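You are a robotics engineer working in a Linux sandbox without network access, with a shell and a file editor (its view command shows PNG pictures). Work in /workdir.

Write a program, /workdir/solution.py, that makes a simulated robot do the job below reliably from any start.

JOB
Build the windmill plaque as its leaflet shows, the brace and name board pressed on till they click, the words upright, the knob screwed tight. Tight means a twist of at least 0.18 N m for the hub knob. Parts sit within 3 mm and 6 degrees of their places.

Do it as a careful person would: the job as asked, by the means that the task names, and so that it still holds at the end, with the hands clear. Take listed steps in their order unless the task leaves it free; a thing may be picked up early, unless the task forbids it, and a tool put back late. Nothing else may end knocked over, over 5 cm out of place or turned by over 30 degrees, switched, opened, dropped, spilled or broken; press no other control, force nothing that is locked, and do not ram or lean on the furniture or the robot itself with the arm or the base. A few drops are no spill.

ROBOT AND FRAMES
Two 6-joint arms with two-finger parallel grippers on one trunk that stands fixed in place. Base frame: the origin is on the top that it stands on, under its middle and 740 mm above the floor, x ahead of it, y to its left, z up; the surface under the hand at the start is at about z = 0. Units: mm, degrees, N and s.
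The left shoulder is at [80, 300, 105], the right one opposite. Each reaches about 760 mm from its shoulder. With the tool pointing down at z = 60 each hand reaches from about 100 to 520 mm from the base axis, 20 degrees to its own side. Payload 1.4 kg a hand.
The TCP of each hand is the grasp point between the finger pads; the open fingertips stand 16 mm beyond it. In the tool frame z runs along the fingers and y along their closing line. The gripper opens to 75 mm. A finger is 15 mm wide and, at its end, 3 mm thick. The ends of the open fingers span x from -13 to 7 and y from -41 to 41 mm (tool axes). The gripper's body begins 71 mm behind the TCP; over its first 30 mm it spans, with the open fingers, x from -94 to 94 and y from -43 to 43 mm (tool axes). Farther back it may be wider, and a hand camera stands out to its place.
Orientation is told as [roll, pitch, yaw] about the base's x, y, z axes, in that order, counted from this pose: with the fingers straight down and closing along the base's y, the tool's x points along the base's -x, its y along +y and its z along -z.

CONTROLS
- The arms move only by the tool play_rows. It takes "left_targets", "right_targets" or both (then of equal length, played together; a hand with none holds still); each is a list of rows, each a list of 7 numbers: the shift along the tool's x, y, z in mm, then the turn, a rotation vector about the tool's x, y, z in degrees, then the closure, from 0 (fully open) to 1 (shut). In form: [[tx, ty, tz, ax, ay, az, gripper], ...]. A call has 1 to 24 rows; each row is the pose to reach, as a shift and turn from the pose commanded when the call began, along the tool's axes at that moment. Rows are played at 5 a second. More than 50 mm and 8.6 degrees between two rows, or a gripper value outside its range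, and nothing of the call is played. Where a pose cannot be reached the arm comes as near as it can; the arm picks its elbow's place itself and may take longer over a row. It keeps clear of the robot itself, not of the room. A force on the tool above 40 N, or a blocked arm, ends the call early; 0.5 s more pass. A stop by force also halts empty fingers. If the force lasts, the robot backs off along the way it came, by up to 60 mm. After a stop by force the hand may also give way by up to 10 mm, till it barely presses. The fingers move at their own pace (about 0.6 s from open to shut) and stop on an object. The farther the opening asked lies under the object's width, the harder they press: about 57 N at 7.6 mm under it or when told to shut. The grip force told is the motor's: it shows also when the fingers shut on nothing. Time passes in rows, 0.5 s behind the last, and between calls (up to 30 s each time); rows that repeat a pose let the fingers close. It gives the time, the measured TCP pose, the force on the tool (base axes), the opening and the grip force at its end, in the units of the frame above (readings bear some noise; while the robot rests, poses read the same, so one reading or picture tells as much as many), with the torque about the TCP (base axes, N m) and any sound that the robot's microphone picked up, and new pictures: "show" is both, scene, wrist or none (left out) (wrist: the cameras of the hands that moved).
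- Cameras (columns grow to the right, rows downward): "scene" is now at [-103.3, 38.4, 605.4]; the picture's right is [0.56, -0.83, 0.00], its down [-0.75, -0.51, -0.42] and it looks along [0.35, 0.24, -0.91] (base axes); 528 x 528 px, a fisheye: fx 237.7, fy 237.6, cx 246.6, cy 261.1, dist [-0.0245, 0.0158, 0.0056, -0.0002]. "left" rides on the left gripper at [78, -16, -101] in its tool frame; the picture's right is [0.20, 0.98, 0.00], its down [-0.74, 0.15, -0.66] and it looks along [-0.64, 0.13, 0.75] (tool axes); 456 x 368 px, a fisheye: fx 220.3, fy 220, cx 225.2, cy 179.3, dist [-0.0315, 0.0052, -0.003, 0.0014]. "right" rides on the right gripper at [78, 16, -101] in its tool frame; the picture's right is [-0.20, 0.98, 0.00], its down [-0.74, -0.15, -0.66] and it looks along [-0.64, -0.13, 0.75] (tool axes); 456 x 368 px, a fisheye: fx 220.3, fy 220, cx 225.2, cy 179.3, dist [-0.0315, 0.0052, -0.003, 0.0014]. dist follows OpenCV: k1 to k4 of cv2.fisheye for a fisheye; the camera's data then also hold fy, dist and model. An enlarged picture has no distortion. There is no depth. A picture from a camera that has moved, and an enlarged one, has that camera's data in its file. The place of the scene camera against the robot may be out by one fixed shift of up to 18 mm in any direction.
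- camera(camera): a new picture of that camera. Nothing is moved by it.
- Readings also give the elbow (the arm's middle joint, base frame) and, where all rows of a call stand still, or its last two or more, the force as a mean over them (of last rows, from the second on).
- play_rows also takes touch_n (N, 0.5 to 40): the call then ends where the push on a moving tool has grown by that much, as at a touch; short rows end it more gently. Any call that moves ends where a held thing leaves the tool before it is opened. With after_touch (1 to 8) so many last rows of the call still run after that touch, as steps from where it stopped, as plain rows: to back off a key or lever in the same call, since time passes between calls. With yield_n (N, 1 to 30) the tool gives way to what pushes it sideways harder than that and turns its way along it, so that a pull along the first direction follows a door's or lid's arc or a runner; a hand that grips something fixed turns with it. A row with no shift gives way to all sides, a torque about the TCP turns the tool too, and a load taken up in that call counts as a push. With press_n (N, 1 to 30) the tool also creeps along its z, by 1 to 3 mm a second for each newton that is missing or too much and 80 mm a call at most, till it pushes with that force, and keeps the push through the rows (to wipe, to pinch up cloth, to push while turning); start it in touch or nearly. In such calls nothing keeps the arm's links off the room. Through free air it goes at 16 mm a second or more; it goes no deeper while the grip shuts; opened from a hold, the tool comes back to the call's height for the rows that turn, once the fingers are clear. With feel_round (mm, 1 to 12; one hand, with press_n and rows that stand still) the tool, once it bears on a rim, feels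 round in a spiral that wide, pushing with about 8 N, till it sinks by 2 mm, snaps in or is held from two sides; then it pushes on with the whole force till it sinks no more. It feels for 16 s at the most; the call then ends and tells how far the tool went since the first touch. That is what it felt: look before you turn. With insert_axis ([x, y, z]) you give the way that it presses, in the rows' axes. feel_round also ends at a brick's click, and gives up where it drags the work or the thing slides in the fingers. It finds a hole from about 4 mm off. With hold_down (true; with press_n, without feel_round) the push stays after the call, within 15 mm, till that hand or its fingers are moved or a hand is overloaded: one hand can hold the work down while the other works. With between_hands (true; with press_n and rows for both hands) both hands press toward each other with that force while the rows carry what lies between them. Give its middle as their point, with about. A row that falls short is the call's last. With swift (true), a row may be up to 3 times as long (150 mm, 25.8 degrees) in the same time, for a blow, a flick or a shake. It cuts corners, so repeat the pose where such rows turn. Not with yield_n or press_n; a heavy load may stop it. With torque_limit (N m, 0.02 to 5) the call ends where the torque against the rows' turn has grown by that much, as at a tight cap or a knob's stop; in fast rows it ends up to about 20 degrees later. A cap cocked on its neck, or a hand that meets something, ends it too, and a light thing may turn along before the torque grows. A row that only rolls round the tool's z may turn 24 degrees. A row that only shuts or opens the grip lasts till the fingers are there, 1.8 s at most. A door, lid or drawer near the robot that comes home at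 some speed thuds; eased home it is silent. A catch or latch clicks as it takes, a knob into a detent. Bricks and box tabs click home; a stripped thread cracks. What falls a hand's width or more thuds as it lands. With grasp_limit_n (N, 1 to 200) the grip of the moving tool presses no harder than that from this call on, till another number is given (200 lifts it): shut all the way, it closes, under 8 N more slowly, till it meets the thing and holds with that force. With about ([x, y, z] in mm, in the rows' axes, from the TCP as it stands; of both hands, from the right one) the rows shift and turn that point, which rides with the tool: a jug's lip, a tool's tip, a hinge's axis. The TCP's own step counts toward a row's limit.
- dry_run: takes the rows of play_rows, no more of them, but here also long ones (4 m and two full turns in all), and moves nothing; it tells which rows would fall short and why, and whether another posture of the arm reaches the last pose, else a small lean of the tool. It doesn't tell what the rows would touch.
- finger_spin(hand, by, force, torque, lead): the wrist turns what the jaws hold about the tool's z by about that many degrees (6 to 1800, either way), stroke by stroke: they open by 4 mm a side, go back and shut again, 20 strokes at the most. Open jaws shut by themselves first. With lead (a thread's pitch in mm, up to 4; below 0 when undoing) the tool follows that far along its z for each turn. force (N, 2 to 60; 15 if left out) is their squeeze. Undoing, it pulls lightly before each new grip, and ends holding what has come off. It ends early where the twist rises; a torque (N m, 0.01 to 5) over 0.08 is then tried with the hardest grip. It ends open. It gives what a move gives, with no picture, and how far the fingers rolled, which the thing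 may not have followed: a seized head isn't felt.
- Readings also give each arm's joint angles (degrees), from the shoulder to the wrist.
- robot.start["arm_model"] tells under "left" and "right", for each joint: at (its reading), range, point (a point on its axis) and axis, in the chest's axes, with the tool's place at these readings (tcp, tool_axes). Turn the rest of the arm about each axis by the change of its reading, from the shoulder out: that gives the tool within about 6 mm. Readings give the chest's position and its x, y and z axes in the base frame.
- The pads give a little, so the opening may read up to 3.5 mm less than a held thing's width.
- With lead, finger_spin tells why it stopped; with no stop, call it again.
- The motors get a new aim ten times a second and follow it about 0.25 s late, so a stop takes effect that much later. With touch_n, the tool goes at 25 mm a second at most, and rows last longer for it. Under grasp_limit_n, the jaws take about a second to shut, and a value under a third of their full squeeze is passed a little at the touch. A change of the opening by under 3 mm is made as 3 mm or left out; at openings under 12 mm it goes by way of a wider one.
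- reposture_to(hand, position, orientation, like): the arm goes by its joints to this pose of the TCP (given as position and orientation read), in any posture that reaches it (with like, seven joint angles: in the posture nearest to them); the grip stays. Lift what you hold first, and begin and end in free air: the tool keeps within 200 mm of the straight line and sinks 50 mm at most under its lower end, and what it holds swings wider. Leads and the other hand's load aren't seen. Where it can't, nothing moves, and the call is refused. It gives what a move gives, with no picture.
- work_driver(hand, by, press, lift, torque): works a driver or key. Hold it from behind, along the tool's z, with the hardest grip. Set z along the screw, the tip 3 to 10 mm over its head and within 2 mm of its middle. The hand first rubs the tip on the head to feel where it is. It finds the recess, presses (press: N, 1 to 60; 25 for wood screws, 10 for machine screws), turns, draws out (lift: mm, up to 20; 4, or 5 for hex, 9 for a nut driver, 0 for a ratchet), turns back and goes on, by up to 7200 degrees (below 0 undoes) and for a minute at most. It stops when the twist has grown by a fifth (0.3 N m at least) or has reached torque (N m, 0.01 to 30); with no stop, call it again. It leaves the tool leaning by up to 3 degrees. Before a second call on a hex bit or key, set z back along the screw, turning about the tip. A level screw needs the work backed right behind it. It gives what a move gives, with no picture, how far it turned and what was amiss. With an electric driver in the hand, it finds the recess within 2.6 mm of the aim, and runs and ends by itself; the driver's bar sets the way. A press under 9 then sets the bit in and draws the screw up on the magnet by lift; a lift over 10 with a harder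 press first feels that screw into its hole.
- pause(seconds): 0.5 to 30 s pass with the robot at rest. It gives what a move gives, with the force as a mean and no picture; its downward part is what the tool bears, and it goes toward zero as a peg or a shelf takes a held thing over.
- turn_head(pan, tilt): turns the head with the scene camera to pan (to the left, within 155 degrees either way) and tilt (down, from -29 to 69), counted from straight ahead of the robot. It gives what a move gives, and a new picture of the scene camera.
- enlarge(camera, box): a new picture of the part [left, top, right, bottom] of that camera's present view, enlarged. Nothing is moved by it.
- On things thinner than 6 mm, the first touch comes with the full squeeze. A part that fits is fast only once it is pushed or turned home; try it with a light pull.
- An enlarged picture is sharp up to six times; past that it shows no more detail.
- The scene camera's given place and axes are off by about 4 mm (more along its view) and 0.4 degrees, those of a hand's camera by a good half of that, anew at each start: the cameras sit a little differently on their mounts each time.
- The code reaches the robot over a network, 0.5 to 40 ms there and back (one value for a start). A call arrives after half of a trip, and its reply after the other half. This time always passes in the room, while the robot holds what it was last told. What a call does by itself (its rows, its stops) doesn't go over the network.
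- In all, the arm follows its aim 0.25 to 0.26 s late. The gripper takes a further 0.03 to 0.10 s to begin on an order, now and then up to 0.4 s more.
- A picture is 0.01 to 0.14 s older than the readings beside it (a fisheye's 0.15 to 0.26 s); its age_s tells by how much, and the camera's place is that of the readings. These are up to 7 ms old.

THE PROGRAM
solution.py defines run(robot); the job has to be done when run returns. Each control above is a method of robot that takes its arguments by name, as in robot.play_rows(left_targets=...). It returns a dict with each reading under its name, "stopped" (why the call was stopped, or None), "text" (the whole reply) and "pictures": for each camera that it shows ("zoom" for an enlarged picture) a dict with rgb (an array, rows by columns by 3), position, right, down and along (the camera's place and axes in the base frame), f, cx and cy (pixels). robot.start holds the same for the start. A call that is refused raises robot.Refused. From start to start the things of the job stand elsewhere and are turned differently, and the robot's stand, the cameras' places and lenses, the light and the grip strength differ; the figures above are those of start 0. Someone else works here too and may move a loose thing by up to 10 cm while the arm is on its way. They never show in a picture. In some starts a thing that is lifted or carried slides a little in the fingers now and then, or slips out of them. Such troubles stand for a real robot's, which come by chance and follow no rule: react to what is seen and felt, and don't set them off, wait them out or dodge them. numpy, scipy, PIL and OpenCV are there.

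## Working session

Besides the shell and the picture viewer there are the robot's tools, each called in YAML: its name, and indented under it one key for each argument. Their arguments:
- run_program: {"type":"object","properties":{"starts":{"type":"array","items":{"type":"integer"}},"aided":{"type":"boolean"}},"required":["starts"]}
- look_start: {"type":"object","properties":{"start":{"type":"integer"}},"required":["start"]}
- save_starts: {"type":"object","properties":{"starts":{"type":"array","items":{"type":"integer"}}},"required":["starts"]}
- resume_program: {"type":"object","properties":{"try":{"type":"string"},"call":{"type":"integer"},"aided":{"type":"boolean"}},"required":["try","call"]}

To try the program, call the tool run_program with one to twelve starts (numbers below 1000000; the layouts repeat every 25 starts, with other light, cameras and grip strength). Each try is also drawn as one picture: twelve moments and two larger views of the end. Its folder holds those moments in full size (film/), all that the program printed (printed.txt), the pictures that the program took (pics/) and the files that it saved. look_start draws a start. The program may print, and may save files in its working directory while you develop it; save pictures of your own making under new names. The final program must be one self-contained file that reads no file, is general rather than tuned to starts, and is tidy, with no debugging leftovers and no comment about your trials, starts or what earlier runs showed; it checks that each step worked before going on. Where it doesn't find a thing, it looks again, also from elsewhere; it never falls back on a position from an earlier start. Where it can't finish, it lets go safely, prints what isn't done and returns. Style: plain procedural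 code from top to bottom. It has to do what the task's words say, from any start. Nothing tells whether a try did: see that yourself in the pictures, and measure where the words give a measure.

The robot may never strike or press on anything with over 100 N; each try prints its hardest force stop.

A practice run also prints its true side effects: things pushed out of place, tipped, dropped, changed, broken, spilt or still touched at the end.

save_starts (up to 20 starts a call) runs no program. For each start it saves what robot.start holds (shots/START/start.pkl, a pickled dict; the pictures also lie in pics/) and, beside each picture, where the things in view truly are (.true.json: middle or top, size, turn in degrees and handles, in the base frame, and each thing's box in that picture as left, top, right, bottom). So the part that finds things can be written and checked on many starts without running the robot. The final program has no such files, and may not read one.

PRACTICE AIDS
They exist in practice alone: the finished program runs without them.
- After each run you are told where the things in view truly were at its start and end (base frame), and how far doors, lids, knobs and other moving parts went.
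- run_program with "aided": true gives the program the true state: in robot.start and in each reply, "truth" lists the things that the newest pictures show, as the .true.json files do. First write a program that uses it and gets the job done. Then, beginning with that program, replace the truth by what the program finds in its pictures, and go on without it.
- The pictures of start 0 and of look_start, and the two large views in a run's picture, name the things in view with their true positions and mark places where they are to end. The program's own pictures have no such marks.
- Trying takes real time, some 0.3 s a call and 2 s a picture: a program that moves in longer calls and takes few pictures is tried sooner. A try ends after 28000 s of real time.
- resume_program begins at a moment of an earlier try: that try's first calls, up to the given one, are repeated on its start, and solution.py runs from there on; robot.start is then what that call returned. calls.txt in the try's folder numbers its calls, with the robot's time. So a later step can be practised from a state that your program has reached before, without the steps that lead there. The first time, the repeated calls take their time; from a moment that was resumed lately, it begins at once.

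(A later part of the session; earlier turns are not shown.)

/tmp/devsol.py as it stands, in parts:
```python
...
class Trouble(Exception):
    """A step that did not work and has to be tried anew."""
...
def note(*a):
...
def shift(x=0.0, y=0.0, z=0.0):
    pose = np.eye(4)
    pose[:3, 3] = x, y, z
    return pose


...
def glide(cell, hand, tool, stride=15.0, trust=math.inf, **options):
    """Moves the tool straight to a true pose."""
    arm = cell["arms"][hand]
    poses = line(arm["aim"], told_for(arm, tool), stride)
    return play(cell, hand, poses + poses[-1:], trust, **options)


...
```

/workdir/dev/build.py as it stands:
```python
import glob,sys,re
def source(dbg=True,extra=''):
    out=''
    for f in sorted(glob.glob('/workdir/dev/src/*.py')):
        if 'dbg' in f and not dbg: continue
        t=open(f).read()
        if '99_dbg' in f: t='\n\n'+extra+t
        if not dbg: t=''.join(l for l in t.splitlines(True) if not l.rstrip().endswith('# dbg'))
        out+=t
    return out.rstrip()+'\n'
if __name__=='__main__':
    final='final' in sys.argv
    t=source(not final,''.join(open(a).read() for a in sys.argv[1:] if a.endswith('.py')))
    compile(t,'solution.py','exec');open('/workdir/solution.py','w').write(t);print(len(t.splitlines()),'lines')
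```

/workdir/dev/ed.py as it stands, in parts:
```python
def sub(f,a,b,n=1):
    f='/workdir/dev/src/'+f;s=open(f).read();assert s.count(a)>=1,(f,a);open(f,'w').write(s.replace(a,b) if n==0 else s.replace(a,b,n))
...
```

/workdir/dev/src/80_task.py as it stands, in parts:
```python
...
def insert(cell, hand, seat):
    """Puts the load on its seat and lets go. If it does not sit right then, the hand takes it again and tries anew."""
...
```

```bash
cd /workdir; cat dev/src/80_task.py
```

```text
# ---------------------------------------------------------------- building

# How far above its seat each kind first meets what it goes on.
LEAD = {"leg": PEG_TOP, "brace": PEG_TOP - BAR_HEIGHT, "name board": PEG_TOP - BAR_HEIGHT,
        "wheel": SCREW_TOP - HUB_TOP, "red sail": 10.0, "silver sail": 10.0, "cover": 23.0, "knob": 12.5}
POST_HEIGHT = 16.0
# The knob's thread: its length and its pitch, the turn that starts it, and the twist (N m) that it is tightened with.
THREAD, PITCH, FIRST_STROKE, TWIST = 6.5, 1.0, -80.0, 0.35
MOVES_PER_PART = 26


def leg_seat(side):
    way = UPPER_PEG - LOWER_PEG
    yaw = side * math.degrees(math.atan2(way[1], way[0]))
    return shift(LOWER_PEG[0], side * LOWER_PEG[1]) @ turn(z=yaw) @ shift(-LEG_HOLES[0])


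def sail_seat(angle):
    return shift(HUB_X, 0, HUB_TOP + WHEEL_DISC) @ turn(z=angle) @ shift(SAIL_RADIUS)


# The leaflet's steps: the kind, and for each part of it the seats that it may take, in the plaque's axes.
STEPS = [("leg", [[leg_seat(1)], [leg_seat(-1)]]),
         ("brace", [[shift(UPPER_PEG[0], 0, BAR_HEIGHT) @ turn(z=yaw) for yaw in (90, -90)]]),
         ("name board", [[shift(LOWER_PEG[0], 0, BAR_HEIGHT) @ turn(z=-90)]]),
         ("wheel", [[shift(HUB_X, 0, HUB_TOP) @ turn(z=yaw) for yaw in range(0, 360, 90)]]),
         ("red sail", [[sail_seat(angle)] for angle in range(0, 360, 90)]),
         ("silver sail", [[sail_seat(angle)] for angle in range(45, 360, 90)]),
         ("cover", [[shift(HUB_X, 0, 47.0) @ turn(z=yaw) for yaw in range(0, 360, 60)]]),
         ("knob", [[shift(HUB_X, 0, 57.5) @ turn(z=yaw) for yaw in range(0, 360, 60)]])]
FOCUS = {"leg": [[-75, 0, 0], [0, 0, 0]], "brace": [[-45, 0, 0], [45, 0, 0]], "name board": [[-65, 0, 0], [65, 0, 0]],
         "wheel": [[-30, -30, 0], [30, 30, 0], [30, -30, 0], [-30, 30, 0]],
         "red sail": [[-80, 0, 0], [45, 0, 0]], "silver sail": [[-80, 0, 0], [45, 0, 0]],
         "cover": [[-30, -30, 0], [30, 30, 0], [30, -30, 0], [-30, 30, 0]], "knob": [[0, 0, -20], [0, 0, 30]]}


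def seat_pose(cell, kind, seat):
    """Where a seat is; those of the sails go with the wheel, which has some play on its post."""
    pose = cell["plaque"]["pose"]
    if "sail" in kind:
        wheel = mounted(cell, "wheel")
        pose = wheel["pose"] @ inv(wheel["seat"])
    return pose @ seat


def refit_mounted(cell, shot, part, doubt, least=0.55):
    """Fits a mounted part anew; gives how far it is off its seat."""
    trial = {**part, "spread": doubt}
    fit({**shot, "spread": FIXED}, [trial], [cell["plaque"], *(other for other in cell["mounted"] if other is not part)], [trial])
    if sure(trial, least):
        part.update(pose=trial["pose"], sits=inv(cell["plaque"]["pose"]) @ trial["pose"])
    part.update(seen=trial["seen"], match=trial["match"])
    return gap(seat_pose(cell, part["kind"], part["seat"]), part["pose"])


def sight(cell, hand, seat):
    """Looks at the load and its seat; gives the tool's pose at which the load is home."""
    arm, kind = cell["arms"][hand], cell["arms"][hand]["load"]
    check_held(cell, hand)
    poses = tool_now(cell, hand) @ arm["grip"], seat_pose(cell, kind, seat)
    shot = look(cell, hand, np.vstack([carry(pose, FOCUS[kind]) for pose in poses]))
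    see_load(cell, hand, shot)
    for wheel in cell["mounted"] if "sail" in kind else ():
        if wheel["kind"] == "wheel":
            wheel["pose"] = cell["plaque"]["pose"] @ wheel["seat"] @ turn(z=heading(inv(wheel["seat"]) @ wheel["sits"]))
            off = refit_mounted(cell, shot, wheel, spread(0.6, 0.6, 0.5, 0.1, 0.1, 0.8))
            note("wheel", off, wheel["seen"], wheel["match"])  # dbg
    note("off seat", gap(seat_pose(cell, kind, seat), shot["pose"] @ inv(arm["mount"]) @ arm["grip"]))  # dbg
    return seat_pose(cell, kind, seat) @ inv(arm["grip"])


def load_off(cell, hand, home):
    """How far the load is from where it is with the tool at home; of a sail, its hole counts."""
    arm = cell["arms"][hand]
    point = arm["grip"] @ shift(SAIL_HOLE * ("sail" in arm["load"]))
    return (tool_now(cell, hand) @ point - home @ point)[:3, 3]


def lower(cell, hand, home, start, end):
    """Lowers the load step by step between two heights over its seat, and stops where it bears on something."""
    for height in np.linspace(start, end, math.ceil((start - end) / 6) + 1)[1:]:
        reply = glide(cell, hand, shift(z=height) @ home, 3.0, 0.0)
        note("down", height, load_off(cell, hand, home), reply[hand + "_force"], cell["heard"])  # dbg
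        if reply["stopped"] or load_off(cell, hand, home)[2] > height + 6:
            return


def stir_in(cell, hand, home, entry):
    """Sinks the load onto the tops of its pegs in spirals, so that it slides on; tells whether it has."""
    arm = cell["arms"][hand]
    for top in (entry, entry - 2):
        poses = []
        for i, (x, y) in enumerate(np.resize(circle(1.0, sides=6), (20, 2))):
            radius = 3.0 - 0.12 * i
            poses.append(nudged(home, np.array([radius * x, radius * y, top - 0.1 * i, 0, 0, math.sin(0.9 * i)])))
        if play(cell, hand, [told_for(arm, pose) for pose in poses], 0.0)["stopped"]:
            return False
    glide(cell, hand, shift(z=entry - 5) @ home, 0.5, 0.0)
    note("stirred", load_off(cell, hand, home), cell["reading"][hand + "_force"])  # dbg
    return load_off(cell, hand, home)[2] < entry - 2.8


def feel_for_seat(cell, hand, seat, home, entry, depth=0.0):
    """Tries the likeliest places, one after the other, till the load sinks onto its seat.

    A picture tells least along the line of sight, so the tries spread that way first.
    """
    ray = unit(home[:3, 3] - (home @ cell["arms"][hand]["mount"])[:3, 3])[:2]
    places = np.mgrid[-6:6.1:0.5, -6:6.1:0.5].reshape(2, -1).T
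    doubt = np.linalg.inv(0.7 * np.eye(2) + 3 * np.outer(ray, ray))
    chances = (1 + ((places @ doubt) * places).sum(axis=1) / 4) ** -3.0
    catches = expit((1.6 - cdist(places, places)) / 0.3)
    allowed = 2.0 if "sail" in cell["arms"][hand]["load"] else 3.5
    for tries in range(12):
        glide(cell, hand, shift(z=entry + 5) @ home, 8.0)
        home = sight(cell, hand, seat)
        aimed = shift(*places[np.argmax(catches @ chances)]) @ home
        settle(cell, hand, shift(z=entry + 3) @ aimed, 0.9)
        place = load_off(cell, hand, home)[:2]
        note("try", (aimed - home)[:2, 3], place)  # dbg
        if stir_in(cell, hand, aimed, entry):
            lower(cell, hand, aimed, entry - 5, depth - 3)
            home = sight(cell, hand, seat)
            if load_off(cell, hand, home)[2] < depth + min(allowed + 0.4 * tries, entry / 2):
                return home
        chances *= 1 - 0.8 * catches[np.argmin(np.linalg.norm(places - place, axis=1))]
        glide(cell, hand, shift(z=entry + 5 - load_off(cell, hand, home)[2]) @ tool_now(cell, hand), 5.0, 0.0)
    raise Trouble(f"the {cell['arms'][hand]['load']} does not go onto its seat")


def press_home(cell, hand):
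    """Presses the load down, a little harder each time, till it has clicked."""
    tool = tool_now(cell, hand)
    for depth in range(6, 25, 3):
        clicked = "snap" in cell["heard"]
        reply = glide(cell, hand, shift(z=-depth) @ tool, 3.0, 0.0)
        note("press", depth, load_off(cell, hand, tool), reply[hand + "_force"], cell["heard"])  # dbg
        if clicked or reply["stopped"]:
            break
    if "snap" not in cell["heard"]:
        raise Trouble(f"the {cell['arms'][hand]['load']} does not click")


def sits_right(cell, hand, part, depth):
    """Looks at a part that the hand has just left on its seat; raises Trouble if it is not there."""
    shot = look(cell, hand, corners_of(part))
    keep("verify", cell, shot, part)  # dbg
    for doubt, least in ((spread(1.5, 1.5, 1.0, 2, 2, 2), 0.55), (spread(4, 4, 3, 5, 5, 6), 0.65), (LYING, 0.4)):
        off = refit_mounted(cell, shot, part, doubt, least) - [0, 0, depth, 0, 0, 0]
        note("verify", part["kind"], part["seen"], part["match"], off)  # dbg
        if "snap" in cell["heard"]:
            return True
        if sure(part, least):
            return np.abs(off[:3]).max() < 2.7 and math.hypot(*off[3:5]) < 2.5 and abs(off[5]) < 4.5
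    cell["mounted"].pop()
    suspect(cell, part["pose"][:3, 3], 150)
    raise Trouble(f"the {part['kind']} has not stayed on its seat")


def insert(cell, hand, seat):
    """Puts the load on its seat and lets go. If it does not sit right then, the hand takes it again and tries anew."""
    arm, kind = cell["arms"][hand], cell["arms"][hand]["load"]
    entry, grip, depth = LEAD[kind], arm["grip"], THREAD * (kind == "knob")
    travel(cell, hand, leaning_out(arm, shift(z=entry + 22) @ seat_pose(cell, kind, seat) @ inv(grip)))
    home = sight(cell, hand, seat)
    keep("insert", cell, hand, seat)  # dbg
    if kind == "wheel":
        settle(cell, hand, shift(z=entry + 4) @ home, 1.5)
        home, entry = sight(cell, hand, seat), POST_HEIGHT
        settle(cell, hand, shift(z=LEAD[kind] + 2) @ home)
        lower(cell, hand, home, LEAD[kind] + 2, LEAD[kind] - 10)
    for _ in range(3):
        cell["heard"] = ""
        feel_for_seat(cell, hand, seat, home, entry, depth)
        if kind in ("brace", "name board"):
            press_home(cell, hand)
        part = {**thing(kind, shift(z=depth) @ seat_pose(cell, kind, seat), FIXED), "seat": seat}
        part["sits"] = inv(cell["plaque"]["pose"]) @ part["pose"]
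        cell["mounted"].append(part)
        arm["load"] = None
        if kind == "knob":
            swivel(cell, hand, shift(z=-2.5) @ part["pose"], arm["grip"], FIRST_STROKE)
        let_go(cell, hand, kind)
        if sits_right(cell, hand, part, depth):
            return
        note("AGAIN", kind)  # dbg
        reach_round(cell, hand, part, grip)
        cell["mounted"].pop()
        squeeze(cell, hand, kind, grip)
        home = seat_pose(cell, kind, seat) @ inv(grip)
    raise Trouble(f"the {kind} does not sit right")


def mounted(cell, kind):
    return next(part for part in cell["mounted"] if part["kind"] == kind)


def swivel(cell, hand, pose, grip, angle, **options):
    """Turns the hand about a pose's axis, from where it is to this angle."""
    arm = cell["arms"][hand]
    start = heading(inv(pose) @ tool_now(cell, hand) @ grip)
    angles = np.linspace(start, angle, math.ceil(abs(angle - start) / 6) + 2)[1:]
    poses = [told_for(arm, pose @ turn(z=each) @ inv(grip)) for each in angles]
    return play(cell, hand, line(arm["aim"], poses[0], 10.0) + poses[1:] + poses[-1:], 0.0, **options)


def reach_round(cell, hand, part, grip):
    """Brings the opened fingers down around a mounted part."""
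    arm = cell["arms"][hand]
    cell["failed"][hand].append(part["pose"] @ inv(grip))
    set_fingers(cell, hand, HOLDS[part["kind"]][0] + GAPE)
    travel(cell, hand, over(arm, part["pose"] @ inv(grip)))
    look(cell, hand)
    settle(cell, hand, over(arm, part["pose"] @ inv(grip), 25.0), 2.0)
    look(cell, hand)
    settle(cell, hand, part["pose"] @ inv(grip))


def tighten(cell):
    """Screws the knob down stroke by stroke, till it has twice stood the twist with its foot on the cover."""
    keep("tighten", cell)  # dbg
    knob = mounted(cell, "knob")
    hand, grip, stroke = turning_plan(cell, knob, range(-30, -151, -20))
    reach_round(cell, hand, knob, grip)
    stood = 0
    for _ in range(math.ceil(1.5 * THREAD / PITCH * 360 / -stroke)):
        shot = look(cell, hand, corners_of(knob))
        height = refit_mounted(cell, shot, knob, spread(0.3, 0.3, 1.0, 0.1, 0.1, 0.1))[2]
        knob["sits"] = shift(z=np.clip(height, 0.0, THREAD)) @ knob["seat"]
        set_plaque(cell, cell["plaque"]["pose"])
        settle(cell, hand, knob["pose"] @ inv(grip))
        set_fingers(cell, hand, 0.0)
        check_held(cell, hand, "knob")
        reply = swivel(cell, hand, shift(z=-1.5) @ knob["pose"], grip, stroke, torque_limit=TWIST)
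        firm = "torque" in (reply["stopped"] or "") or reply[hand + "_wrist_torque"][2] > TWIST - 0.05
        stood = stood + 1 if firm and height < 2.5 else 0
        note("stroke", height, knob["seen"], knob["match"], heading(inv(knob["pose"]) @ tool_now(cell, hand) @ grip), reply[hand + "_wrist_torque"], firm, cell["heard"])  # dbg
        if stood == 2:
            cell["tight"], cell["failed"] = True, {hand: [] for hand in HANDS}
            let_go(cell, hand, "knob")
            return
        set_fingers(cell, hand, HOLDS["knob"][0] + GAPE)
        swivel(cell, hand, knob["pose"], grip, 0.0)
    raise Trouble("the knob does not get tight")


def sails_turned(cell, hand):
    """How far the sails stand turned about the hub."""
    hub = cell["plaque"]["pose"] @ shift(HUB_X, 0, HUB_TOP + WHEEL_DISC)
    shot = look(cell, hand)
    keep("sails", cell, shot)  # dbg
    sails = thing("sails", hub, spread(0.4, 0.4, 0.3, 0.1, 0.1, 3.0), ALL_SAILS)
    fit({**shot, "spread": FIXED}, [sails], [mounted(cell, "cover"), mounted(cell, "knob")], [sails])
    note("sails", sails["seen"], sails["match"], gap(hub, sails["pose"]))  # dbg
    if not sure(sails, 0.4):
        raise Trouble("the sails are not to be seen")
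    return heading(inv(cell["plaque"]["pose"]) @ sails["pose"])


def straighten(cell):
    """Tightening drags the wheel round within its play on the post; turning the cover back takes it along."""
    keep("straighten", cell)  # dbg
    cover = mounted(cell, "cover")
    hand, grip, stroke = turning_plan(cell, cover, [20])
    reach_round(cell, hand, cover, grip)
    set_fingers(cell, hand, 0.0)
    check_held(cell, hand, "cover")
    angle = 0.0
    for _ in range(10):
        turned = sails_turned(cell, hand)
        if abs(turned) < 0.6 or abs(angle) >= stroke:
            break
        angle -= np.clip(turned, -3.0, 3.0)
        swivel(cell, hand, cover["pose"], grip, angle)
    cell["straight"] = True
    let_go(cell, hand, "cover")
    if abs(turned) > 2.5:
        print(f"The sails stand turned by {turned:.0f} degrees.")


def choose(cell, kind, seats):
    """The part to take next, the hand, the grip, and the seat or else the spot to take it to."""
    plans = []
    parts = [part for part in cell["loose"] if part["kind"] == kind]
    for part in parts:
        cost, hand, grip, seat = direct_plan(cell, part, seats)
        if kind == "knob" and on_a_step(cell, kind, part["pose"], 0.0):
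            cost, hand = math.inf, None
        plans.append((cost - 6 * ("examined" in part) - 8 * ("relayed" in part), part, hand, grip, seat, None))
    for part in parts:
        if min(plan[0] for plan in plans) > 15:
            cost, hand, grip, spot = relay_plan(cell, part, seats)
            plans.append((cost + 12 - 6 * ("examined" in part) + 20 * ("relayed" in part), part, hand, grip, None, spot))
    plan = min(plans, key=lambda plan: plan[0])
    note("plan", kind, [round(p[0], 1) for p in plans], plan[1]["pose"][:3, 3], plan[2], "relay" if plan[4] is None else "direct")  # dbg
    return plan[1:]


def reconsider(cell, kind):
    """Where no hand seems to get at any part of a kind: looks at them closely, and then for others."""
    parts = [part for part in cell["loose"] if part["kind"] == kind]
    for part in parts:
        if "examined" not in part and (hand := go_and_see(cell, part["pose"][:3, 3])):
            examine(cell, hand, part)
            return
    strike(cell, *parts)
    raise Trouble(f"no hand gets at the {kind}")


def advance(cell, kind, seats):
    """Takes one step towards filling one of the seats with a part of this kind."""
    keep("advance", cell)  # dbg
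    for hand in HANDS:
        if abs(width_now(cell, hand) - HOLDS[kind][0] - GAPE) > 2:
            set_fingers(cell, hand, HOLDS[kind][0] + GAPE)
    hunt(cell, kind)
    part, hand, grip, seat, spot = choose(cell, kind, seats)
    if hand is None:
        reconsider(cell, kind)
        return
    tool = part["pose"] @ inv(grip)
    cell["failed"][hand].append(tool)
    travel(cell, hand, over(cell["arms"][hand], tool))
    if "examined" not in part:
        examine(cell, hand, part)
    else:
        pick(cell, hand, part, grip)
        if seat is None:
            put_down(cell, hand, spot)
        else:
            insert(cell, hand, seat)
            cell["failed"] = {hand: [] for hand in HANDS}
            return
    cell["failed"][hand].pop()


def open_places(cell):
    """The kind and the seats of each place that is still to be filled, in the leaflet's order."""
    taken = [part["seat"] for part in cell["mounted"]]
    return [(kind, seats) for kind, places in STEPS for seats in places
            if not any(np.array_equal(seat, other) for seat in seats for other in taken)]


def new_cell(robot):
    cell = {"robot": robot, "reading": robot.start, "gains": {name: np.ones(3) for name in (*HANDS, "scene")},
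            "mounted": [], "loose": [], "arms": {}, "unseen": {paint: 1.0 for paint in ("black", "red", "white")},
            "heard": "", "upset": False, "trouble": "no way was found", "permits": {},
            "tight": False, "straight": False,
            "failed": {hand: [] for hand in HANDS}}
    for hand in HANDS:
        tool = told_tool(robot.start, hand)
        camera = picture(robot.start["pictures"][hand], cell["gains"][hand])["pose"]
        cell["arms"][hand] = {"hand": hand, "error": np.zeros(len(ERROR_SIZES)), "spread": np.diag(ERROR_SIZES ** 2),
                              "mount": inv(tool) @ camera, "mount spread": spread(2.5, 2.5, 2.5, 0.25, 0.25, 0.25),
                              "looked from": tool, "aim": tool, "closure": 0.0, "load": None, "resting": False,
                              "knows its way": False}
    return cell


def next_move(cell):
    """Does what comes next: clearing up after trouble, getting to know the table, or a step of the leaflet."""
    strangers = [hand for hand in HANDS if not cell["arms"][hand]["knows its way"]]
    if cell["upset"]:
        for hand in HANDS:
            recover(cell, hand)
        cell["upset"] = False
    elif "plaque" not in cell:
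        survey(cell)
    elif strangers:
        get_bearings(cell, strangers[0])
    elif places := open_places(cell):
        advance(cell, places[0][0], [seat for kind, seats in places if kind == places[0][0] for seat in seats])
    elif not cell["tight"]:
        tighten(cell)
    else:
        straighten(cell)


def tried(cell, step, *arguments):
    """Whether a step went through; if not, the hands have to clear up next."""
    try:
        step(cell, *arguments)
    except (Trouble, cell["robot"].Refused, np.linalg.LinAlgError) as trouble:
        note("TROUBLE", trouble)  # dbg
        cell["upset"], cell["trouble"] = True, str(trouble)
        return False
    return True


def clear_hand(cell, hand):
    recover(cell, hand)
    rest(cell, hand)


def run(robot):
    cell = new_cell(robot)
    moves = []
    while not cell["straight"] and moves.count(len(cell["mounted"])) < MOVES_PER_PART:
        moves.append(len(cell["mounted"]))
        tried(cell, next_move)
    if open_places(cell):
        print(f"Not mounted: {', '.join(kind for kind, _ in open_places(cell))} ({cell['trouble']}).")
    elif not cell["tight"]:
        print(f"The knob is not tight ({cell['trouble']}).")
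    elif not cell["straight"]:
        print(f"The sails are not set straight ({cell['trouble']}).")
    for hand in HANDS:
        if not any(tried(cell, clear_hand, hand) for _ in range(3)):
            print(f"The {hand} hand is not drawn back ({cell['trouble']}).")
```

```bash
cd /workdir; cat dev/src/70_hand.py dev/src/05_dbg.py dev/src/99_dbg.py
```

```text
# ---------------------------------------------------------------- handling parts

def lookout(cell, hand, target, roll=0):
    """A pose from which the hand's camera has a free view of a point on the table, or None.

    With the hand rolled, the camera looks from the side.
    """
    arm, way = cell["arms"][hand], outward(hand, target)
    facing = shift(*target) @ turn(z=math.degrees(math.atan2(way[1], way[0])))
    solids = obstacles(cell, hand)
    for yaw, away, pitch in itertools.product((roll, 0), (150, 200, 260), (0, 10, 20, 30, 45)):
        tool = facing @ turn(y=-pitch) @ shift(z=away) @ turn(z=yaw) @ DOWN
        if tool[2, 3] > 130 and (joints := reach(arm, tool, 3.0)) is not None:
            if clearance(cell, swept_points(cell, hand, joints), solids) > 25 and permitted(cell, hand, tool):
                return tool
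    return None


def go_and_see(cell, target, roll=0):
    """Takes the nearer hand that can to where it sees a point on the table; gives that hand, or None."""
    for hand in HANDS if target[1] > 0 else HANDS[::-1]:
        tool = lookout(cell, hand, target, roll)
        if tool is not None:
            travel(cell, hand, tool)
            return hand
    return None


def survey(cell):
    """Looks over the table with the scene camera, the arms drawn back."""
    for hand in HANDS:
        rest(cell, hand)
    if "mat" not in cell:
        find_mat(cell, scene_shot(cell, [330.0, 0.0]))
    middle = cell["mat"]["pose"][:3, 3]
    shot = scene_shot(cell, middle)
    wide = shot["pics"][0]
    for y in (0, -330, 330):
        shot["pics"].append(close_up(cell, "scene", wide, [middle + [-70, y, 0]], 105))
    tiles = shot["pics"][1:]
    shot["pics"] = shot["pics"][:2]
    fit(shot, [thing("rim", cell["mat"]["pose"], FIXED, MAT_RIM)], rough=[shot, shot])
    if not cell["mounted"]:
        find_plaque(cell, shot)
    for tile in tiles:
        notice(cell, shot, {**tile, "pose": shot["pose"]})


def get_bearings(cell, hand):
    """Finds the camera's place on the hand, and the arm's error."""
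    target = cell["plaque"]["pose"][:3, 3]
    for pull in (0, 60, 120, 180, 240):
        tool = lookout(cell, hand, target - pull * outward(hand, target))
        if tool is not None:
            break
    cell["arms"][hand]["closure"] = 0.0
    travel(cell, hand, tool)
    shot = wrist_shot(cell, hand)
    mount = cell["arms"][hand]["mount"]
    tips = carry(shot["pose"] @ inv(mount), [[0, -42, 16], [0, 42, 16], [-30, 0, -20]])
    shot["pics"].append(close_up(cell, hand, shot["pics"][0], tips))
    find_fingers(cell, shot)
    shot = look(cell, hand)
    cell["arms"][hand]["knows its way"] = True
    notice(cell, shot, shot["pics"][0])


def hunt(cell, kind):
    """Looks at the places that are unseen or unexplained, from several sides, till a part of this kind is found."""
    unseen_by = cell["unseen"]
    points = surroundings(cell)[0] + 3.0 * np.moveaxis(np.indices(unseen_by[PAINT[kind]].shape), 0, 2)
    floor = ground(cell, np.dstack([points, 0 * points[..., 0]]))
    for roll, least in ((0, 0.4), (75, 0.04), (-75, 0.4)):
        weights = np.select([floor == MAT_TOP, floor < MAT_TOP], [1.0, 0.3], 0.5 * (PAINT[kind] != "white"))
        for _ in range(30):
            if any(part["kind"] == kind for part in cell["loose"]):
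                return
            interest = cv2.GaussianBlur((unseen_by[PAINT[kind]] + 0.05 * sum(unseen_by.values())) * weights, (0, 0), 14)
            if interest.max() < least:
                break
            target = points[np.unravel_index(interest.argmax(), interest.shape)]
            note("hunt", kind, roll, target, float(interest.max()))  # dbg
            weights[np.linalg.norm(points - target, axis=2) < 85] = 0.0
            if hand := go_and_see(cell, np.r_[target, MAT_TOP], roll):
                shot = look(cell, hand)
                notice(cell, shot, shot["pics"][0])
    unseen_by[PAINT[kind]][:] = 1.0
    survey(cell)
    raise Trouble(f"no {kind} is to be found")


def ends_shown(shot, part):
    """How plainly a part ends where it should; a bar that has slid along its length still fits its long sides."""
    pic = shot["pics"][-1]
    edge = outline(pic, part["body"], part["pose"], shot["blockers"], 2.0)
    ends = edge["rim"] & (np.abs(unit(edge["across"]) @ part["pose"][:3, 0]) > 0.4)
    return likeness(pic, edge, 3)[ends].max(axis=1).mean() if ends.sum() > 15 else 1.0


def holes_shown(shot, part):
    """How plainly a leg's holes show where they should be."""
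    pic = shot["pics"][-1]
    edge = outline(pic, part["body"], part["pose"], shot["blockers"], 2.0)
    holes = edge["paint"] == "hole"
    return np.minimum(contrast(pic, edge, 2)[holes].max(axis=1), 8.0).sum() / 8 / max(holes.sum(), 1)


def square_shown(shot, part):
    """How much the wheel's boss differs from its own colour just where its square hole should be."""
    pic = shot["pics"][-1]
    grid = np.mgrid[-13:13:0.3, -13:13:0.3].reshape(2, -1).T
    points = carry(part["pose"], at_height(grid, BOSS_TOP))
    radius = np.where(unseen(pic, points, shot["blockers"]), 0.0, np.linalg.norm(grid, axis=1))
    colours = sample(pic["rgb"], project(pic, points)[None])[0]
    face, ring = (11 < radius) & (radius < 12.7), (7.5 < radius) & (radius < 10.2)
    if face.sum() < 50:
        return 0.0
    own = np.median(colours[face], axis=0)
    difference = np.minimum(np.linalg.norm(colours[ring] - own, axis=1), 0.6 * np.linalg.norm(own))
    return likeness_of(np.abs(grid[ring]).max(axis=1) < 7.35, difference)


def words_shown(shot, part):
    """How like its words the name board's face is."""
    pic = shot["pics"][-1]
    ink = np.array([[letter == "#" for letter in row] for row in WORDS])
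    y, x = np.mgrid[6:-7:-2, -52.25:52:1.5]
    points = carry(part["pose"], at_height(np.c_[x.ravel(), y.ravel()], BAR_HEIGHT))
    shown = ~unseen(pic, points, shot["blockers"])
    colours = sample(cv2.GaussianBlur(pic["rgb"], (0, 0), 1.0), project(pic, points[shown])[None])[0] + 5
    return likeness_of(ink.ravel()[shown], colours[:, 1] / colours[:, 0])


def likeness_of(first, second):
    return np.corrcoef(first, second)[0, 1] if len(first) > 50 and first.std() * second.std() > 0 else 0.0


FACING = {"leg": holes_shown, "wheel": square_shown, "name board": words_shown}


def set_facing(shot, part):
    """Tells which way round a part lies where its outline does not; gives how sure that is."""
    kind = part["kind"]
    if kind not in FACING:
        return 1.0
    other = {**part, "pose": part["pose"] @ turn(z=PERIOD[kind])}
    lead = part.get("facing", 0.0) + FACING[kind](shot, part) - FACING[kind](shot, other)
    note("facing", kind, FACING[kind](shot, part), FACING[kind](shot, other))  # dbg
    if lead < 0:
        part["pose"] = other["pose"]
    part["facing"] = abs(lead)
    return part["facing"]


def suspect(cell, place, radius):
    """Marks the table around a place as worth a look."""
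    for paint, interest in cell["unseen"].items():
        row, column = (np.asarray(place[:2]) - surroundings(cell)[0]) / 3
        cv2.circle(interest, (round(column), round(row)), round(radius / 3), 5.0, -1)


def examine(cell, hand, part):
    """Looks closely at a part. Gives its pose as the hand has to go for it; raises Trouble if it is not there."""
    shot = look(cell, hand, corners_of(part))
    keep("examine", cell, shot, part)  # dbg
    kind, before, others = part["kind"], part["pose"], [cell["plaque"], *cell["mounted"]]
    rough = before
    if "examined" not in part:
        notice(cell, shot, shot["pics"][0])
        near = [other for other in cell["loose"]
                if other["kind"] == kind and math.dist(other["pose"][:3, 3], before[:3, 3]) < 25]
        strike(cell, part, *near[:1])
        cell["loose"].append(part)
        rough = near[0]["pose"] if near else before
    if "examined" not in part or on_a_step(cell, kind, rough):
        part.update(fit_lying(cell, shot, kind, rough, others))
    floor = ground(cell, carry(part["pose"], SKIN[kind])).max()
    if lean(part["pose"]) < 2 and abs(part["pose"][2, 3] - floor) < 2.5:
        part.update(pose=level(part["pose"], floor), spread=spread(2, 2, 0.15, 0.1, 0.1, 2))
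    else:
        part["spread"] = spread(2, 2, 1.5, 3, 3, 2)
    seen = {**shot, "pics": [dict(pic) for pic in shot["pics"]]}
    fit(seen, [part], others, [part])
    note("examined", kind, part["pose"][:3, 3], heading(part["pose"]), lean(part["pose"]), part["seen"], part["match"], gap(shot["pose"], seen["pose"]))  # dbg
    note("ends", kind, ends_shown(seen, part))  # dbg
    if not sure(part, 0.5) or ends_shown(seen, part) < 0.3:
        strike(cell, part)
        suspect(cell, before[:3, 3], 130)
        notice(cell, shot, shot["pics"][0])
        raise Trouble(f"the {kind} is not where it was seen")
    set_facing(seen, part)
    part["examined"] = True
    return shot["pose"] @ inv(seen["pose"]) @ part["pose"]


def see_load(cell, hand, shot):
    """Finds how the part sits in the fingers: as it was taken, or else slid and turned between the pads."""
    keep("see_load", cell, shot)  # dbg
    arm = cell["arms"][hand]
    kind, tool = arm["load"], shot["pose"] @ inv(arm["mount"])
    view = {**shot, "spread": FIXED, "blockers": shot["blockers"][:-1]}
    pads, pose, trials = tool @ shift(*FINGERTIP - 5 * UP), tool @ arm["first grip"], []
    for doubt in (spread(0.7, 0.5, 0.5, 1.0, 1.2, 1.0), spread(6, 1, 4, 5, 9, 3)):
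        trials.append(thing(kind, pose, spread_about(pads, doubt, pose)))
        fit(view, trials[-1:], [cell["plaque"], *cell["mounted"]], trials[-1:])
        if sure(trials[-1], 0.8):
            break
    load = max(trials, key=lambda trial: trial["match"] + 0.12 * (trial is trials[0]))
    note("load", kind, [(t["seen"], round(t["match"], 2)) for t in trials], gap(arm["first grip"], inv(tool) @ load["pose"]))  # dbg
    if trials[0]["seen"] < 30 and not sure(trials[0], 0.7):
        return
    if not sure(load, 0.4):
        raise Trouble(f"the {kind} does not sit in the fingers")
    arm["grip"] = inv(tool) @ load["pose"]
    if load is not trials[0]:
        arm["first grip"] = arm["grip"]


def holds(cell, hand, kind):
    return -6 < width_now(cell, hand) - HOLDS[kind][0] < 4


def check_held(cell, hand, kind=None):
    kind = kind or cell["arms"][hand]["load"]
    if not holds(cell, hand, kind):
        raise Trouble(f"the {kind} is not in the {hand} hand")


def squeeze(cell, hand, kind, grip):
    """Shuts the fingers on a part. One that stood askew turns flat against the pads, as far as the opening tells."""
    set_fingers(cell, hand, 0.0)
    askew = math.degrees(math.asin(grip[1, 2]))
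    left = np.clip(10 * (width_now(cell, hand) - HOLDS[kind][0] + 0.8), 0, abs(askew))
    pads, axis = shift(*FINGERTIP - 4 * UP), unit(np.cross([0, 1, 0], grip[:3, 2]))
    arm = cell["arms"][hand]
    arm["load"] = kind
    arm["grip"] = arm["first grip"] = pads @ turn(*(askew - math.copysign(left, askew)) * axis) @ inv(pads) @ grip
    check_held(cell, hand)


def pick(cell, hand, part, grip):
    """Takes a part that has been examined, and lifts it a little."""
    arm, kind = cell["arms"][hand], part["kind"]
    glide(cell, hand, over(arm, part["pose"] @ inv(grip), 25.0))
    before = part["pose"]
    tool = examine(cell, hand, part) @ inv(grip)
    if np.linalg.norm(gap(before, part["pose"])[3:]) > 9 or part.get("facing", 1.0) < 0.25:
        raise Trouble(f"it is not sure how the {kind} lies")
    tool = off_the_ground(cell, tool, width_now(cell, hand))
    settle(cell, hand, over(arm, tool, 15.0), 2.0)
    settle(cell, hand, tool, 1.5)
    pose = examine(cell, hand, part)
    offset = gap(grip, inv(tool_now(cell, hand)) @ pose)
    if np.linalg.norm(offset[:3]) > 2.5:
        settle(cell, hand, off_the_ground(cell, pose @ inv(grip), width_now(cell, hand)), 1.5)
        pose = examine(cell, hand, part)
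        offset = gap(grip, inv(tool_now(cell, hand)) @ pose)
    strike(cell, part)
    squeeze(cell, hand, kind, nudged(grip, offset * [1, 0, 1, 0, 1, kind == "wheel"]))
    note("picked", kind, offset, width_now(cell, hand), grip[1, 2], arm["grip"][1, 2])  # dbg
    glide(cell, hand, leaning_out(arm, shift(z=35) @ tool), 10.0)
    check_held(cell, hand)


def let_go(cell, hand, kind):
    """Eases off, opens the fingers a little and draws them back."""
    arm, tool = cell["arms"][hand], tool_now(cell, hand)
    glide(cell, hand, tool, trust=0.0)
    set_fingers(cell, hand, HOLDS[kind][0] + GAPE)
    glide(cell, hand, over(arm, tool, 22.0), 8.0)
    glide(cell, hand, over(arm, tool))


def spot_for_load(cell, hand, planned):
    """A free spot where the hand can put its load down: the planned one, if that will do."""
    arm, part, best = cell["arms"][hand], {"kind": cell["arms"][hand]["load"]}, (math.inf, None)
    for cost, spot in itertools.chain([(-15.0, spot) for spot in planned], free_spots(cell, part)):
        if cost + 15 >= best[0]:
            break
        cost += lifting_effort(arm, spot @ inv(arm["grip"]))
        if cost < best[0]:
            cost += spot_crowding(cell, hand, part, spot, arm["grip"])
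        if cost < best[0]:
            best = cost, spot
    if best[1] is None:
        raise Trouble(f"there is no room to put the {arm['load']} down")
    return best[1]


def put_down(cell, hand, *planned):
    arm, kind = cell["arms"][hand], cell["arms"][hand]["load"]
    spot = spot_for_load(cell, hand, planned)
    note("put down", kind, spot[:3, 3], heading(spot), any(spot is other for other in planned))  # dbg
    travel(cell, hand, over(arm, spot @ inv(arm["grip"]), 30.0))
    check_held(cell, hand)
    with contextlib.suppress(Trouble):
        see_load(cell, hand, look(cell, hand))
    tool = off_the_ground(cell, spot @ inv(arm["grip"]), HOLDS[kind][0] + GAPE)
    with contextlib.suppress(Trouble):
        settle(cell, hand, shift(z=8) @ tool, 2.0)
    glide(cell, hand, shift(z=-1.0) @ tool, 5.0, 0.0)
    cell["loose"].append({**thing(kind, spot, LYING), "merit": 0.0, "sharp": 0.0, "relayed": True})
    arm["load"] = None
    let_go(cell, hand, kind)


def recover(cell, hand):
    """After trouble: draws the hand up, and puts down what it still holds."""
    arm = cell["arms"][hand]
    if arm["resting"]:
        return
    tool = tool_now(cell, hand)
    if arm["load"] and not holds(cell, hand, arm["load"]):
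        suspect(cell, tool[:3, 3], 150)
        arm["load"] = None
    if not arm["load"]:
        set_fingers(cell, hand, max(width_now(cell, hand) + 10, FULL_OPENING * (1 - arm["closure"])))
    glide(cell, hand, leaning_out(arm, shift(z=np.clip(ground(cell, tool[:3, 3]) + 110 - tool[2, 3], 0, 60)) @ tool), 10.0)
    if arm["load"]:
        put_down(cell, hand)


import pickle, copy, os, time, gzip, glob
DBG = {"n": 0, "calls": 0, "file": None, "on": os.path.basename(os.getcwd()) != "dev", "t": time.time(), "truth": {}, "last": (None, 2)}
np.set_printoptions(suppress=True, precision=2, linewidth=200)


def note(*a):
    text = " ".join("%.2f" % x if isinstance(x, float) else str(x) for x in a)
    if DBG["on"]:
        DBG["file"] = DBG["file"] or open("log.txt", "w")
        print("[%d]" % DBG["calls"], text, file=DBG["file"], flush=True)
    elif DBG.get("say"):
        print(text)


def packed(x):
    if isinstance(x, dict):
        if "paints" in x:
            return {k: v for k, v in x.items() if k not in ("paints", "rgb")}
        if "planes" in x:
            for k, v in BODY.items():
                if v is x: return "BODY:" + k
        return {k: packed(v) for k, v in x.items() if k not in ("robot", "pictures", "truth")}
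    return type(x)(packed(v) for v in x) if isinstance(x, (list, tuple)) else x


def unpacked(x, folder=None):
    if isinstance(x, str) and x.startswith("BODY:"): return BODY[x[5:]]
    if isinstance(x, dict):
        if "png" in x or "src" in x:
            q = {k: v for k, v in x.items() if k != "png"}
            if "src" in x: q["src"] = (x["src"][0] or folder, x["src"][1])
            q["rgb"] = (cv2.imdecode(x["png"], 1) if "png" in x else cv2.imread(sorted(glob.glob(q["src"][0] + "/pics/*.png"), key=lambda f: int(os.path.basename(f).split("_")[0]))[q["src"][1]])[..., ::-1]).astype(np.float32)
            q["paints"] = paints(q["rgb"], np.array(x.get("gains", np.ones(3))))
            return q
        return {k: unpacked(v, folder) for k, v in x.items()}
    return type(x)(unpacked(v, folder) for v in x) if isinstance(x, (list, tuple)) else x


def raw_kept(f):
    data = open(f, "rb").read()
    return pickle.loads(gzip.decompress(data) if data[:2] == b"\x1f\x8b" else data)


def kept(f):
    a, t = raw_kept(f)
    return unpacked(a, os.path.dirname(os.path.dirname(f))), t


def keep(name, *args):
    if DBG["on"]:
        os.makedirs("keep", exist_ok=True)
        DBG["n"] += 1
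        open("keep/%04d_%04d_%s.pkl" % (DBG["calls"], DBG["n"], name), "wb").write(gzip.compress(pickle.dumps((packed(args), DBG["truth"])), 1))


def thaw(robot, run, call, name):
    a, _ = kept(sorted(glob.glob("/workdir/runs/%s/keep/%04d_*_%s.pkl" % (run, call, name)))[0])
    a[0]["robot"] = robot
    if "permits" not in a[0]: a[0].update(permits={}, failed={h: [] for h in HANDS})
    for k in ("tight", "straight"): a[0].setdefault(k, False)
    DBG["calls"], DBG["last"] = call, (None, len(robot.start.get("pictures") or ()) - 1)
    return a


def record(control, arguments, reply):
    DBG["calls"] += 1
    if time.time() - DBG["t"] > 5400: raise RuntimeError("wall clock")
    DBG["last"] = (None, DBG["last"][1] + len(reply.get("pictures") or ()))
    if "truth" in reply and reply.get("pictures"): DBG["truth"] = reply["truth"]
    if DBG["on"]:
        with open("replies.pkl", "ab") as f:
            pickle.dump((DBG["calls"], control, arguments, {k: v for k, v in reply.items() if k != "pictures"}), f)




plain_run = run


def run(robot):
    try:
        plain_run(robot)
    except Exception:
        import traceback
        note("CRASH", traceback.format_exc()[-900:].replace("\n", " | "))
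        print("CRASH")
```

```bash
cd /workdir; cat dev/src/25_kit.py; grep -h "verify knob\|verify cover" runs/029*/log.txt runs/030*/log.txt runs/03[1-4]*/log.txt; ls runs | tail -22
```

```text
# ---------------------------------------------------------------- the kit

MAT_TOP = 9.0
MAT_HALF = np.array([170.0, 430.0])
PLAQUE_TOP = 25.0
PLAQUE_HALF = np.array([150.0, 115.0])
UPPER_PEG, LOWER_PEG = np.array([-78.0, 34.0]), np.array([-126.0, 47.0])
PEG_TOP = 20.0
HUB_X, HUB_TOP, SCREW_TOP = 40.0, 30.0, 70.0
BAR_HEIGHT = 12.0
LEG_HOLES = (-60.4, -10.67)
WHEEL_DISC, BOSS_TOP = 5.0, 16.0
SAIL_RADIUS, SAIL_HOLE = 59.7, -37.7
# The words on the name board, over 105 by 14 mm.
WORDS = ["########..###....#######..####...###......###....###..###.###.###.###.",
         ".###..##..###....###..##...###..####......##......##..###...#..##...#.",
         ".###.#....####...###.###...####.####......##......##..###.##...##.....",
         ".#####...##.##...######....####.####......###.....##..######...#####..",
         ".###.#...######..###.##....#.#######......###....###..###......##.....",
         ".###....##...##..###.###...#.###.###......###..#####..###......##...##",
         "####...###..#########.###.###.##.###.....############.####....########"]


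def mat_body():
    pieces = [prism(rectangle(-MAT_HALF[0], MAT_HALF[0], -MAT_HALF[1], MAT_HALF[1]), -0.05, 0.0, "green")]
    pieces += [drawn([[x, -405], [x, 405]], 0.0, "grid") for x in range(-160, 161, 40)]
    pieces += [drawn([[-158, y], [158, y]], 0.0, "grid") for y in range(-390, 411, 40)]
    return shape(pieces)


def leaflet_body():
    return shape([prism(rectangle(0, 4, -212, 212), 0.0, 303.0, "white", turn(y=29.4))])


def fittings():
    """The pegs, the hub, its square post and its screw."""
    pieces = [lathe([(3, 0.1), (3, PEG_TOP - 1.3), (1.7, PEG_TOP)], "wood", x, side * y, 12)
              for x, y in (UPPER_PEG, LOWER_PEG) for side in (1, -1)]
    pieces.append(lathe([(20, 0.1), (20, HUB_TOP - 1), (19, HUB_TOP)], "black", HUB_X))
    pieces.append(loft([at_height(rectangle(HUB_X - half, HUB_X + half, -half, half), z)
                        for half, z in ((7, HUB_TOP + 0.1), (7, 43.8), (5, 45.8))], "wood"))
    pieces.append(lathe([(3, 45.9), (3, SCREW_TOP - 1.2), (1.8, SCREW_TOP)], "steel", HUB_X, sides=12))
    return pieces


def plaque_body():
    """The origin is the middle of its face; x points from the pegs to the hub."""
    grooves = [drawn([[-148, y], [148, y]], 0.0, "groove") for y in (-57.72, 0.0, 57.72)]
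    return shape([prism(rectangle(-150, 150, -115, 115), -14.0, 0.0, "white"), *grooves, *fittings()])


def bar_body(length, width, paint, holes=()):
    pieces = [prism(rectangle(-length / 2, length / 2, -width / 2, width / 2), 0.0, BAR_HEIGHT, paint)]
    return shape(pieces + [drawn(circle(3.6, x, sides=16)[np.r_[:16, 0]], BAR_HEIGHT, "hole") for x in holes])


def wheel_body():
    pieces = pierced(circle(82, sides=48), circle(74.6, sides=24), 0.0, WHEEL_DISC, "black", "black")
    square, eighth = circle(7.35 * math.sqrt(2), sides=4), turn(z=45)[:2, :2]
    pieces += pierced(circle(28) @ eighth.T, square @ eighth.T, 0.0, WHEEL_DISC, "black", "hole")
    pieces[-5]["edges"] = pieces[-5]["edges"][:4]
    pieces += pierced(circle(13.5) @ eighth.T, square @ eighth.T, WHEEL_DISC, BOSS_TOP, "black", "hole")
    pieces[-5]["edges"] = pieces[-5]["edges"][4:]
    arc = np.radians(np.linspace(11.8, 33.2, 4))
    wedge = np.vstack([[13.5, 5.6], 27.4 * np.c_[np.cos(arc), np.sin(arc)]])
    for angle in range(0, 360, 45):
        pieces.append(prism(rectangle(26, 76, -2.95, 2.95), 0.15, WHEEL_DISC - 0.1, "black", turn(z=angle)))
        pieces.append(prism(wedge, WHEEL_DISC + 0.1, 15.5, "black", turn(z=angle)))
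        x, y, _ = carry(turn(z=angle), [22, 0, 0])
        pieces.append(lathe([(2, WHEEL_DISC + 0.1), (2, 11.8), (0.4, 13.4)], "wood", x, y, 8))
    return shape(pieces)


def sail_pieces(paint, pose=np.eye(4)):
    """The origin is under its middle; x points from the stem to the blade."""
    corner = np.radians(np.linspace(0, 109, 5))
    half = np.vstack([np.c_[41 + 4 * np.cos(corner), 22.3 + 4 * np.sin(corner)], [-1.0, 12.0]])
    blade = prism(np.vstack([half, half[::-1] * [1, -1]]), -0.75, 0.75, paint, pose @ shift(z=12.9) @ turn(x=12))
    return [prism(rectangle(-45, 31, -5, 5), 0.0, BAR_HEIGHT, paint, pose), blade]


def cover_body():
    rim = circle(3.75, sides=16)[np.r_[:16, 0]]
    return shape([lathe([(28, 0), (28, 9.3), (26.5, 10.5)], "white", sides=48), drawn(rim, 10.5, "hole")])


def knob_body():
    foot = lathe([(10, 0), (10, 4)], "black")
    return shape([foot, lathe([(11.2, 4), (14, 8.8), (14, 19.4), (13, 22.2), (6.4, 29)], "black")])


# For each kind: its solid, its colour, and the turn after which its outline repeats.
KINDS = {"mat": (mat_body(), "green", 180), "plaque": (plaque_body(), "white", 180),
         "leaflet": (leaflet_body(), "white", 360),
         "leg": (bar_body(150, 14, "black", LEG_HOLES), "black", 180),
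         "brace": (bar_body(90, 14, "black"), "black", 180),
         "name board": (bar_body(130, 28, "red"), "red", 180),
         "wheel": (wheel_body(), "black", 45),
         "red sail": (shape(sail_pieces("red")), "red", 360),
         "silver sail": (shape(sail_pieces("white")), "white", 360),
         "cover": (cover_body(), "white", 1), "knob": (knob_body(), "black", 1)}
BODY, PAINT, PERIOD = ({kind: entry[i] for kind, entry in KINDS.items()} for i in range(3))
PARTS = list(KINDS)[3:]
SKIN = {kind: skin(BODY[kind]) for kind in PARTS}
FITTINGS = shape(fittings())
ALL_SAILS = shape([piece for angle in range(0, 360, 45)
                   for piece in sail_pieces("white" if angle % 90 else "red", turn(z=angle) @ shift(SAIL_RADIUS))])
MAT_RIM = {**BODY["mat"], "sharp": BODY["mat"]["paint"] != "grid"}


[747] verify cover 166 0.89 [-0.07  0.79  0.43 -0.17 -0.48  0.07]
[863] verify knob 121 0.77 [ 0.06 -0.14 -1.01 -0.54 -1.19 -0.05]
[780] verify cover 164 0.91 [ 0.43 -1.3   0.46 -0.04 -0.24 -0.02]
[821] verify knob 123 0.86 [ 0.39 -0.02 -0.39 -0.58 -1.04 -0.05]
[664] verify cover 167 0.92 [ 0.9  -1.16  0.62 -0.08 -0.2   0.01]
[702] verify knob 121 0.87 [ 0.18 -0.24 -0.37 -0.54 -0.39  0.04]
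[718] verify cover 165 0.91 [ 0.19 -1.26  0.48 -0.1  -0.29 -0.05]
[757] verify knob 122 0.85 [ 0.12 -0.11 -0.67 -0.38 -1.06 -0.07]
[705] verify cover 170 0.89 [ 0.15 -0.55  0.5  -0.2  -0.24 -0.05]
[746] verify knob 132 0.79 [ 0.44 -0.07 -0.92 -0.24 -1.07 -0.  ]
[710] verify cover 174 0.91 [-0.28 -0.02  0.24  0.54 -0.31  0.09]
[748] verify knob 119 0.87 [ 0.48 -0.45 -0.67 -0.32  0.12 -0.09]
[781] verify cover 170 0.90 [-0.55 -0.47  0.27 -0.14 -0.42  0.08]
[819] verify knob 116 0.84 [ 0.64 -0.38 -0.71 -0.23  0.17  0.01]
[833] verify cover 162 0.89 [-0.24  0.67  0.33  0.1  -0.49 -0.15]
[882] verify knob 122 0.84 [ 0.11 -0.2  -0.64 -0.62 -1.15 -0.  ]
[682] verify cover 192 0.61 [ 1.18  1.25  1.66 -3.39  3.52 -0.12]
[790] verify cover 170 0.90 [ 0.63 -0.2   0.32  0.52  0.31  0.03]
[871] verify knob 115 0.83 [ 0.64 -0.41 -0.7  -0.51  0.16 -0.15]
026_start1
027_start1
028_start1
029_start1
029_start2
029_start5
029_start7
030_start0
030_start14
030_start3
030_start4
030_start6
030_start9
031_start9
032_start4
033_start6
034_start10
034_start11
034_start12
034_start13
034_start15
034_start8
```

```bash
cd /workdir; cat > /tmp/e.py <<'EOF'
import sys; sys.path.insert(0,'/workdir/dev')
from ed import *
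sub('80_task.py','''            return np.abs(off[:3]).max() < 2.7 and math.hypot(*off[3:5]) < 2.5 and abs(off[5]) < 4.5
''','''            straight = part["kind"] == "knob" or (math.hypot(*off[3:5]) < 2.5 and abs(off[5]) < 4.5)
            return straight and np.abs(off[:3]).max() < 2.7
''')
EOF
cat dev/ed.py; python3 /tmp/e.py
cat > dev/x/faults.py <<'EOF'
plain_sits, plain_feel, FAULTS = sits_right, feel_for_seat, set()


def sits_right(cell, hand, part, depth):
    answer = plain_sits(cell, hand, part, depth)
    if len(cell["mounted"]) == 13 and "sits" not in FAULTS:
        FAULTS.add("sits")
        note("FAULT sits")
        return False
    return answer


def feel_for_seat(cell, hand, seat, home, entry, depth=0.0):
    if len(cell["mounted"]) == 11 and "feel" not in FAULTS:
        FAULTS.add("feel")
        glide(cell, hand, shift(z=entry + 5) @ home, 8.0)
        raise Trouble("FAULT feel")
    return plain_feel(cell, hand, seat, home, entry, depth)
EOF
python3 dev/build.py dev/x/faults.py
```

```text
def sub(f,a,b,n=1):
    f='/workdir/dev/src/'+f;s=open(f).read();assert s.count(a)>=1,(f,a);open(f,'w').write(s.replace(a,b) if n==0 else s.replace(a,b,n))
def between(f,a,b,new):
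    f='/workdir/dev/src/'+f;s=open(f).read();i=s.index(a);j=s.index(b,i) if b else len(s);open(f,'w').write(s[:i]+new+s[j:])
2432 lines
```

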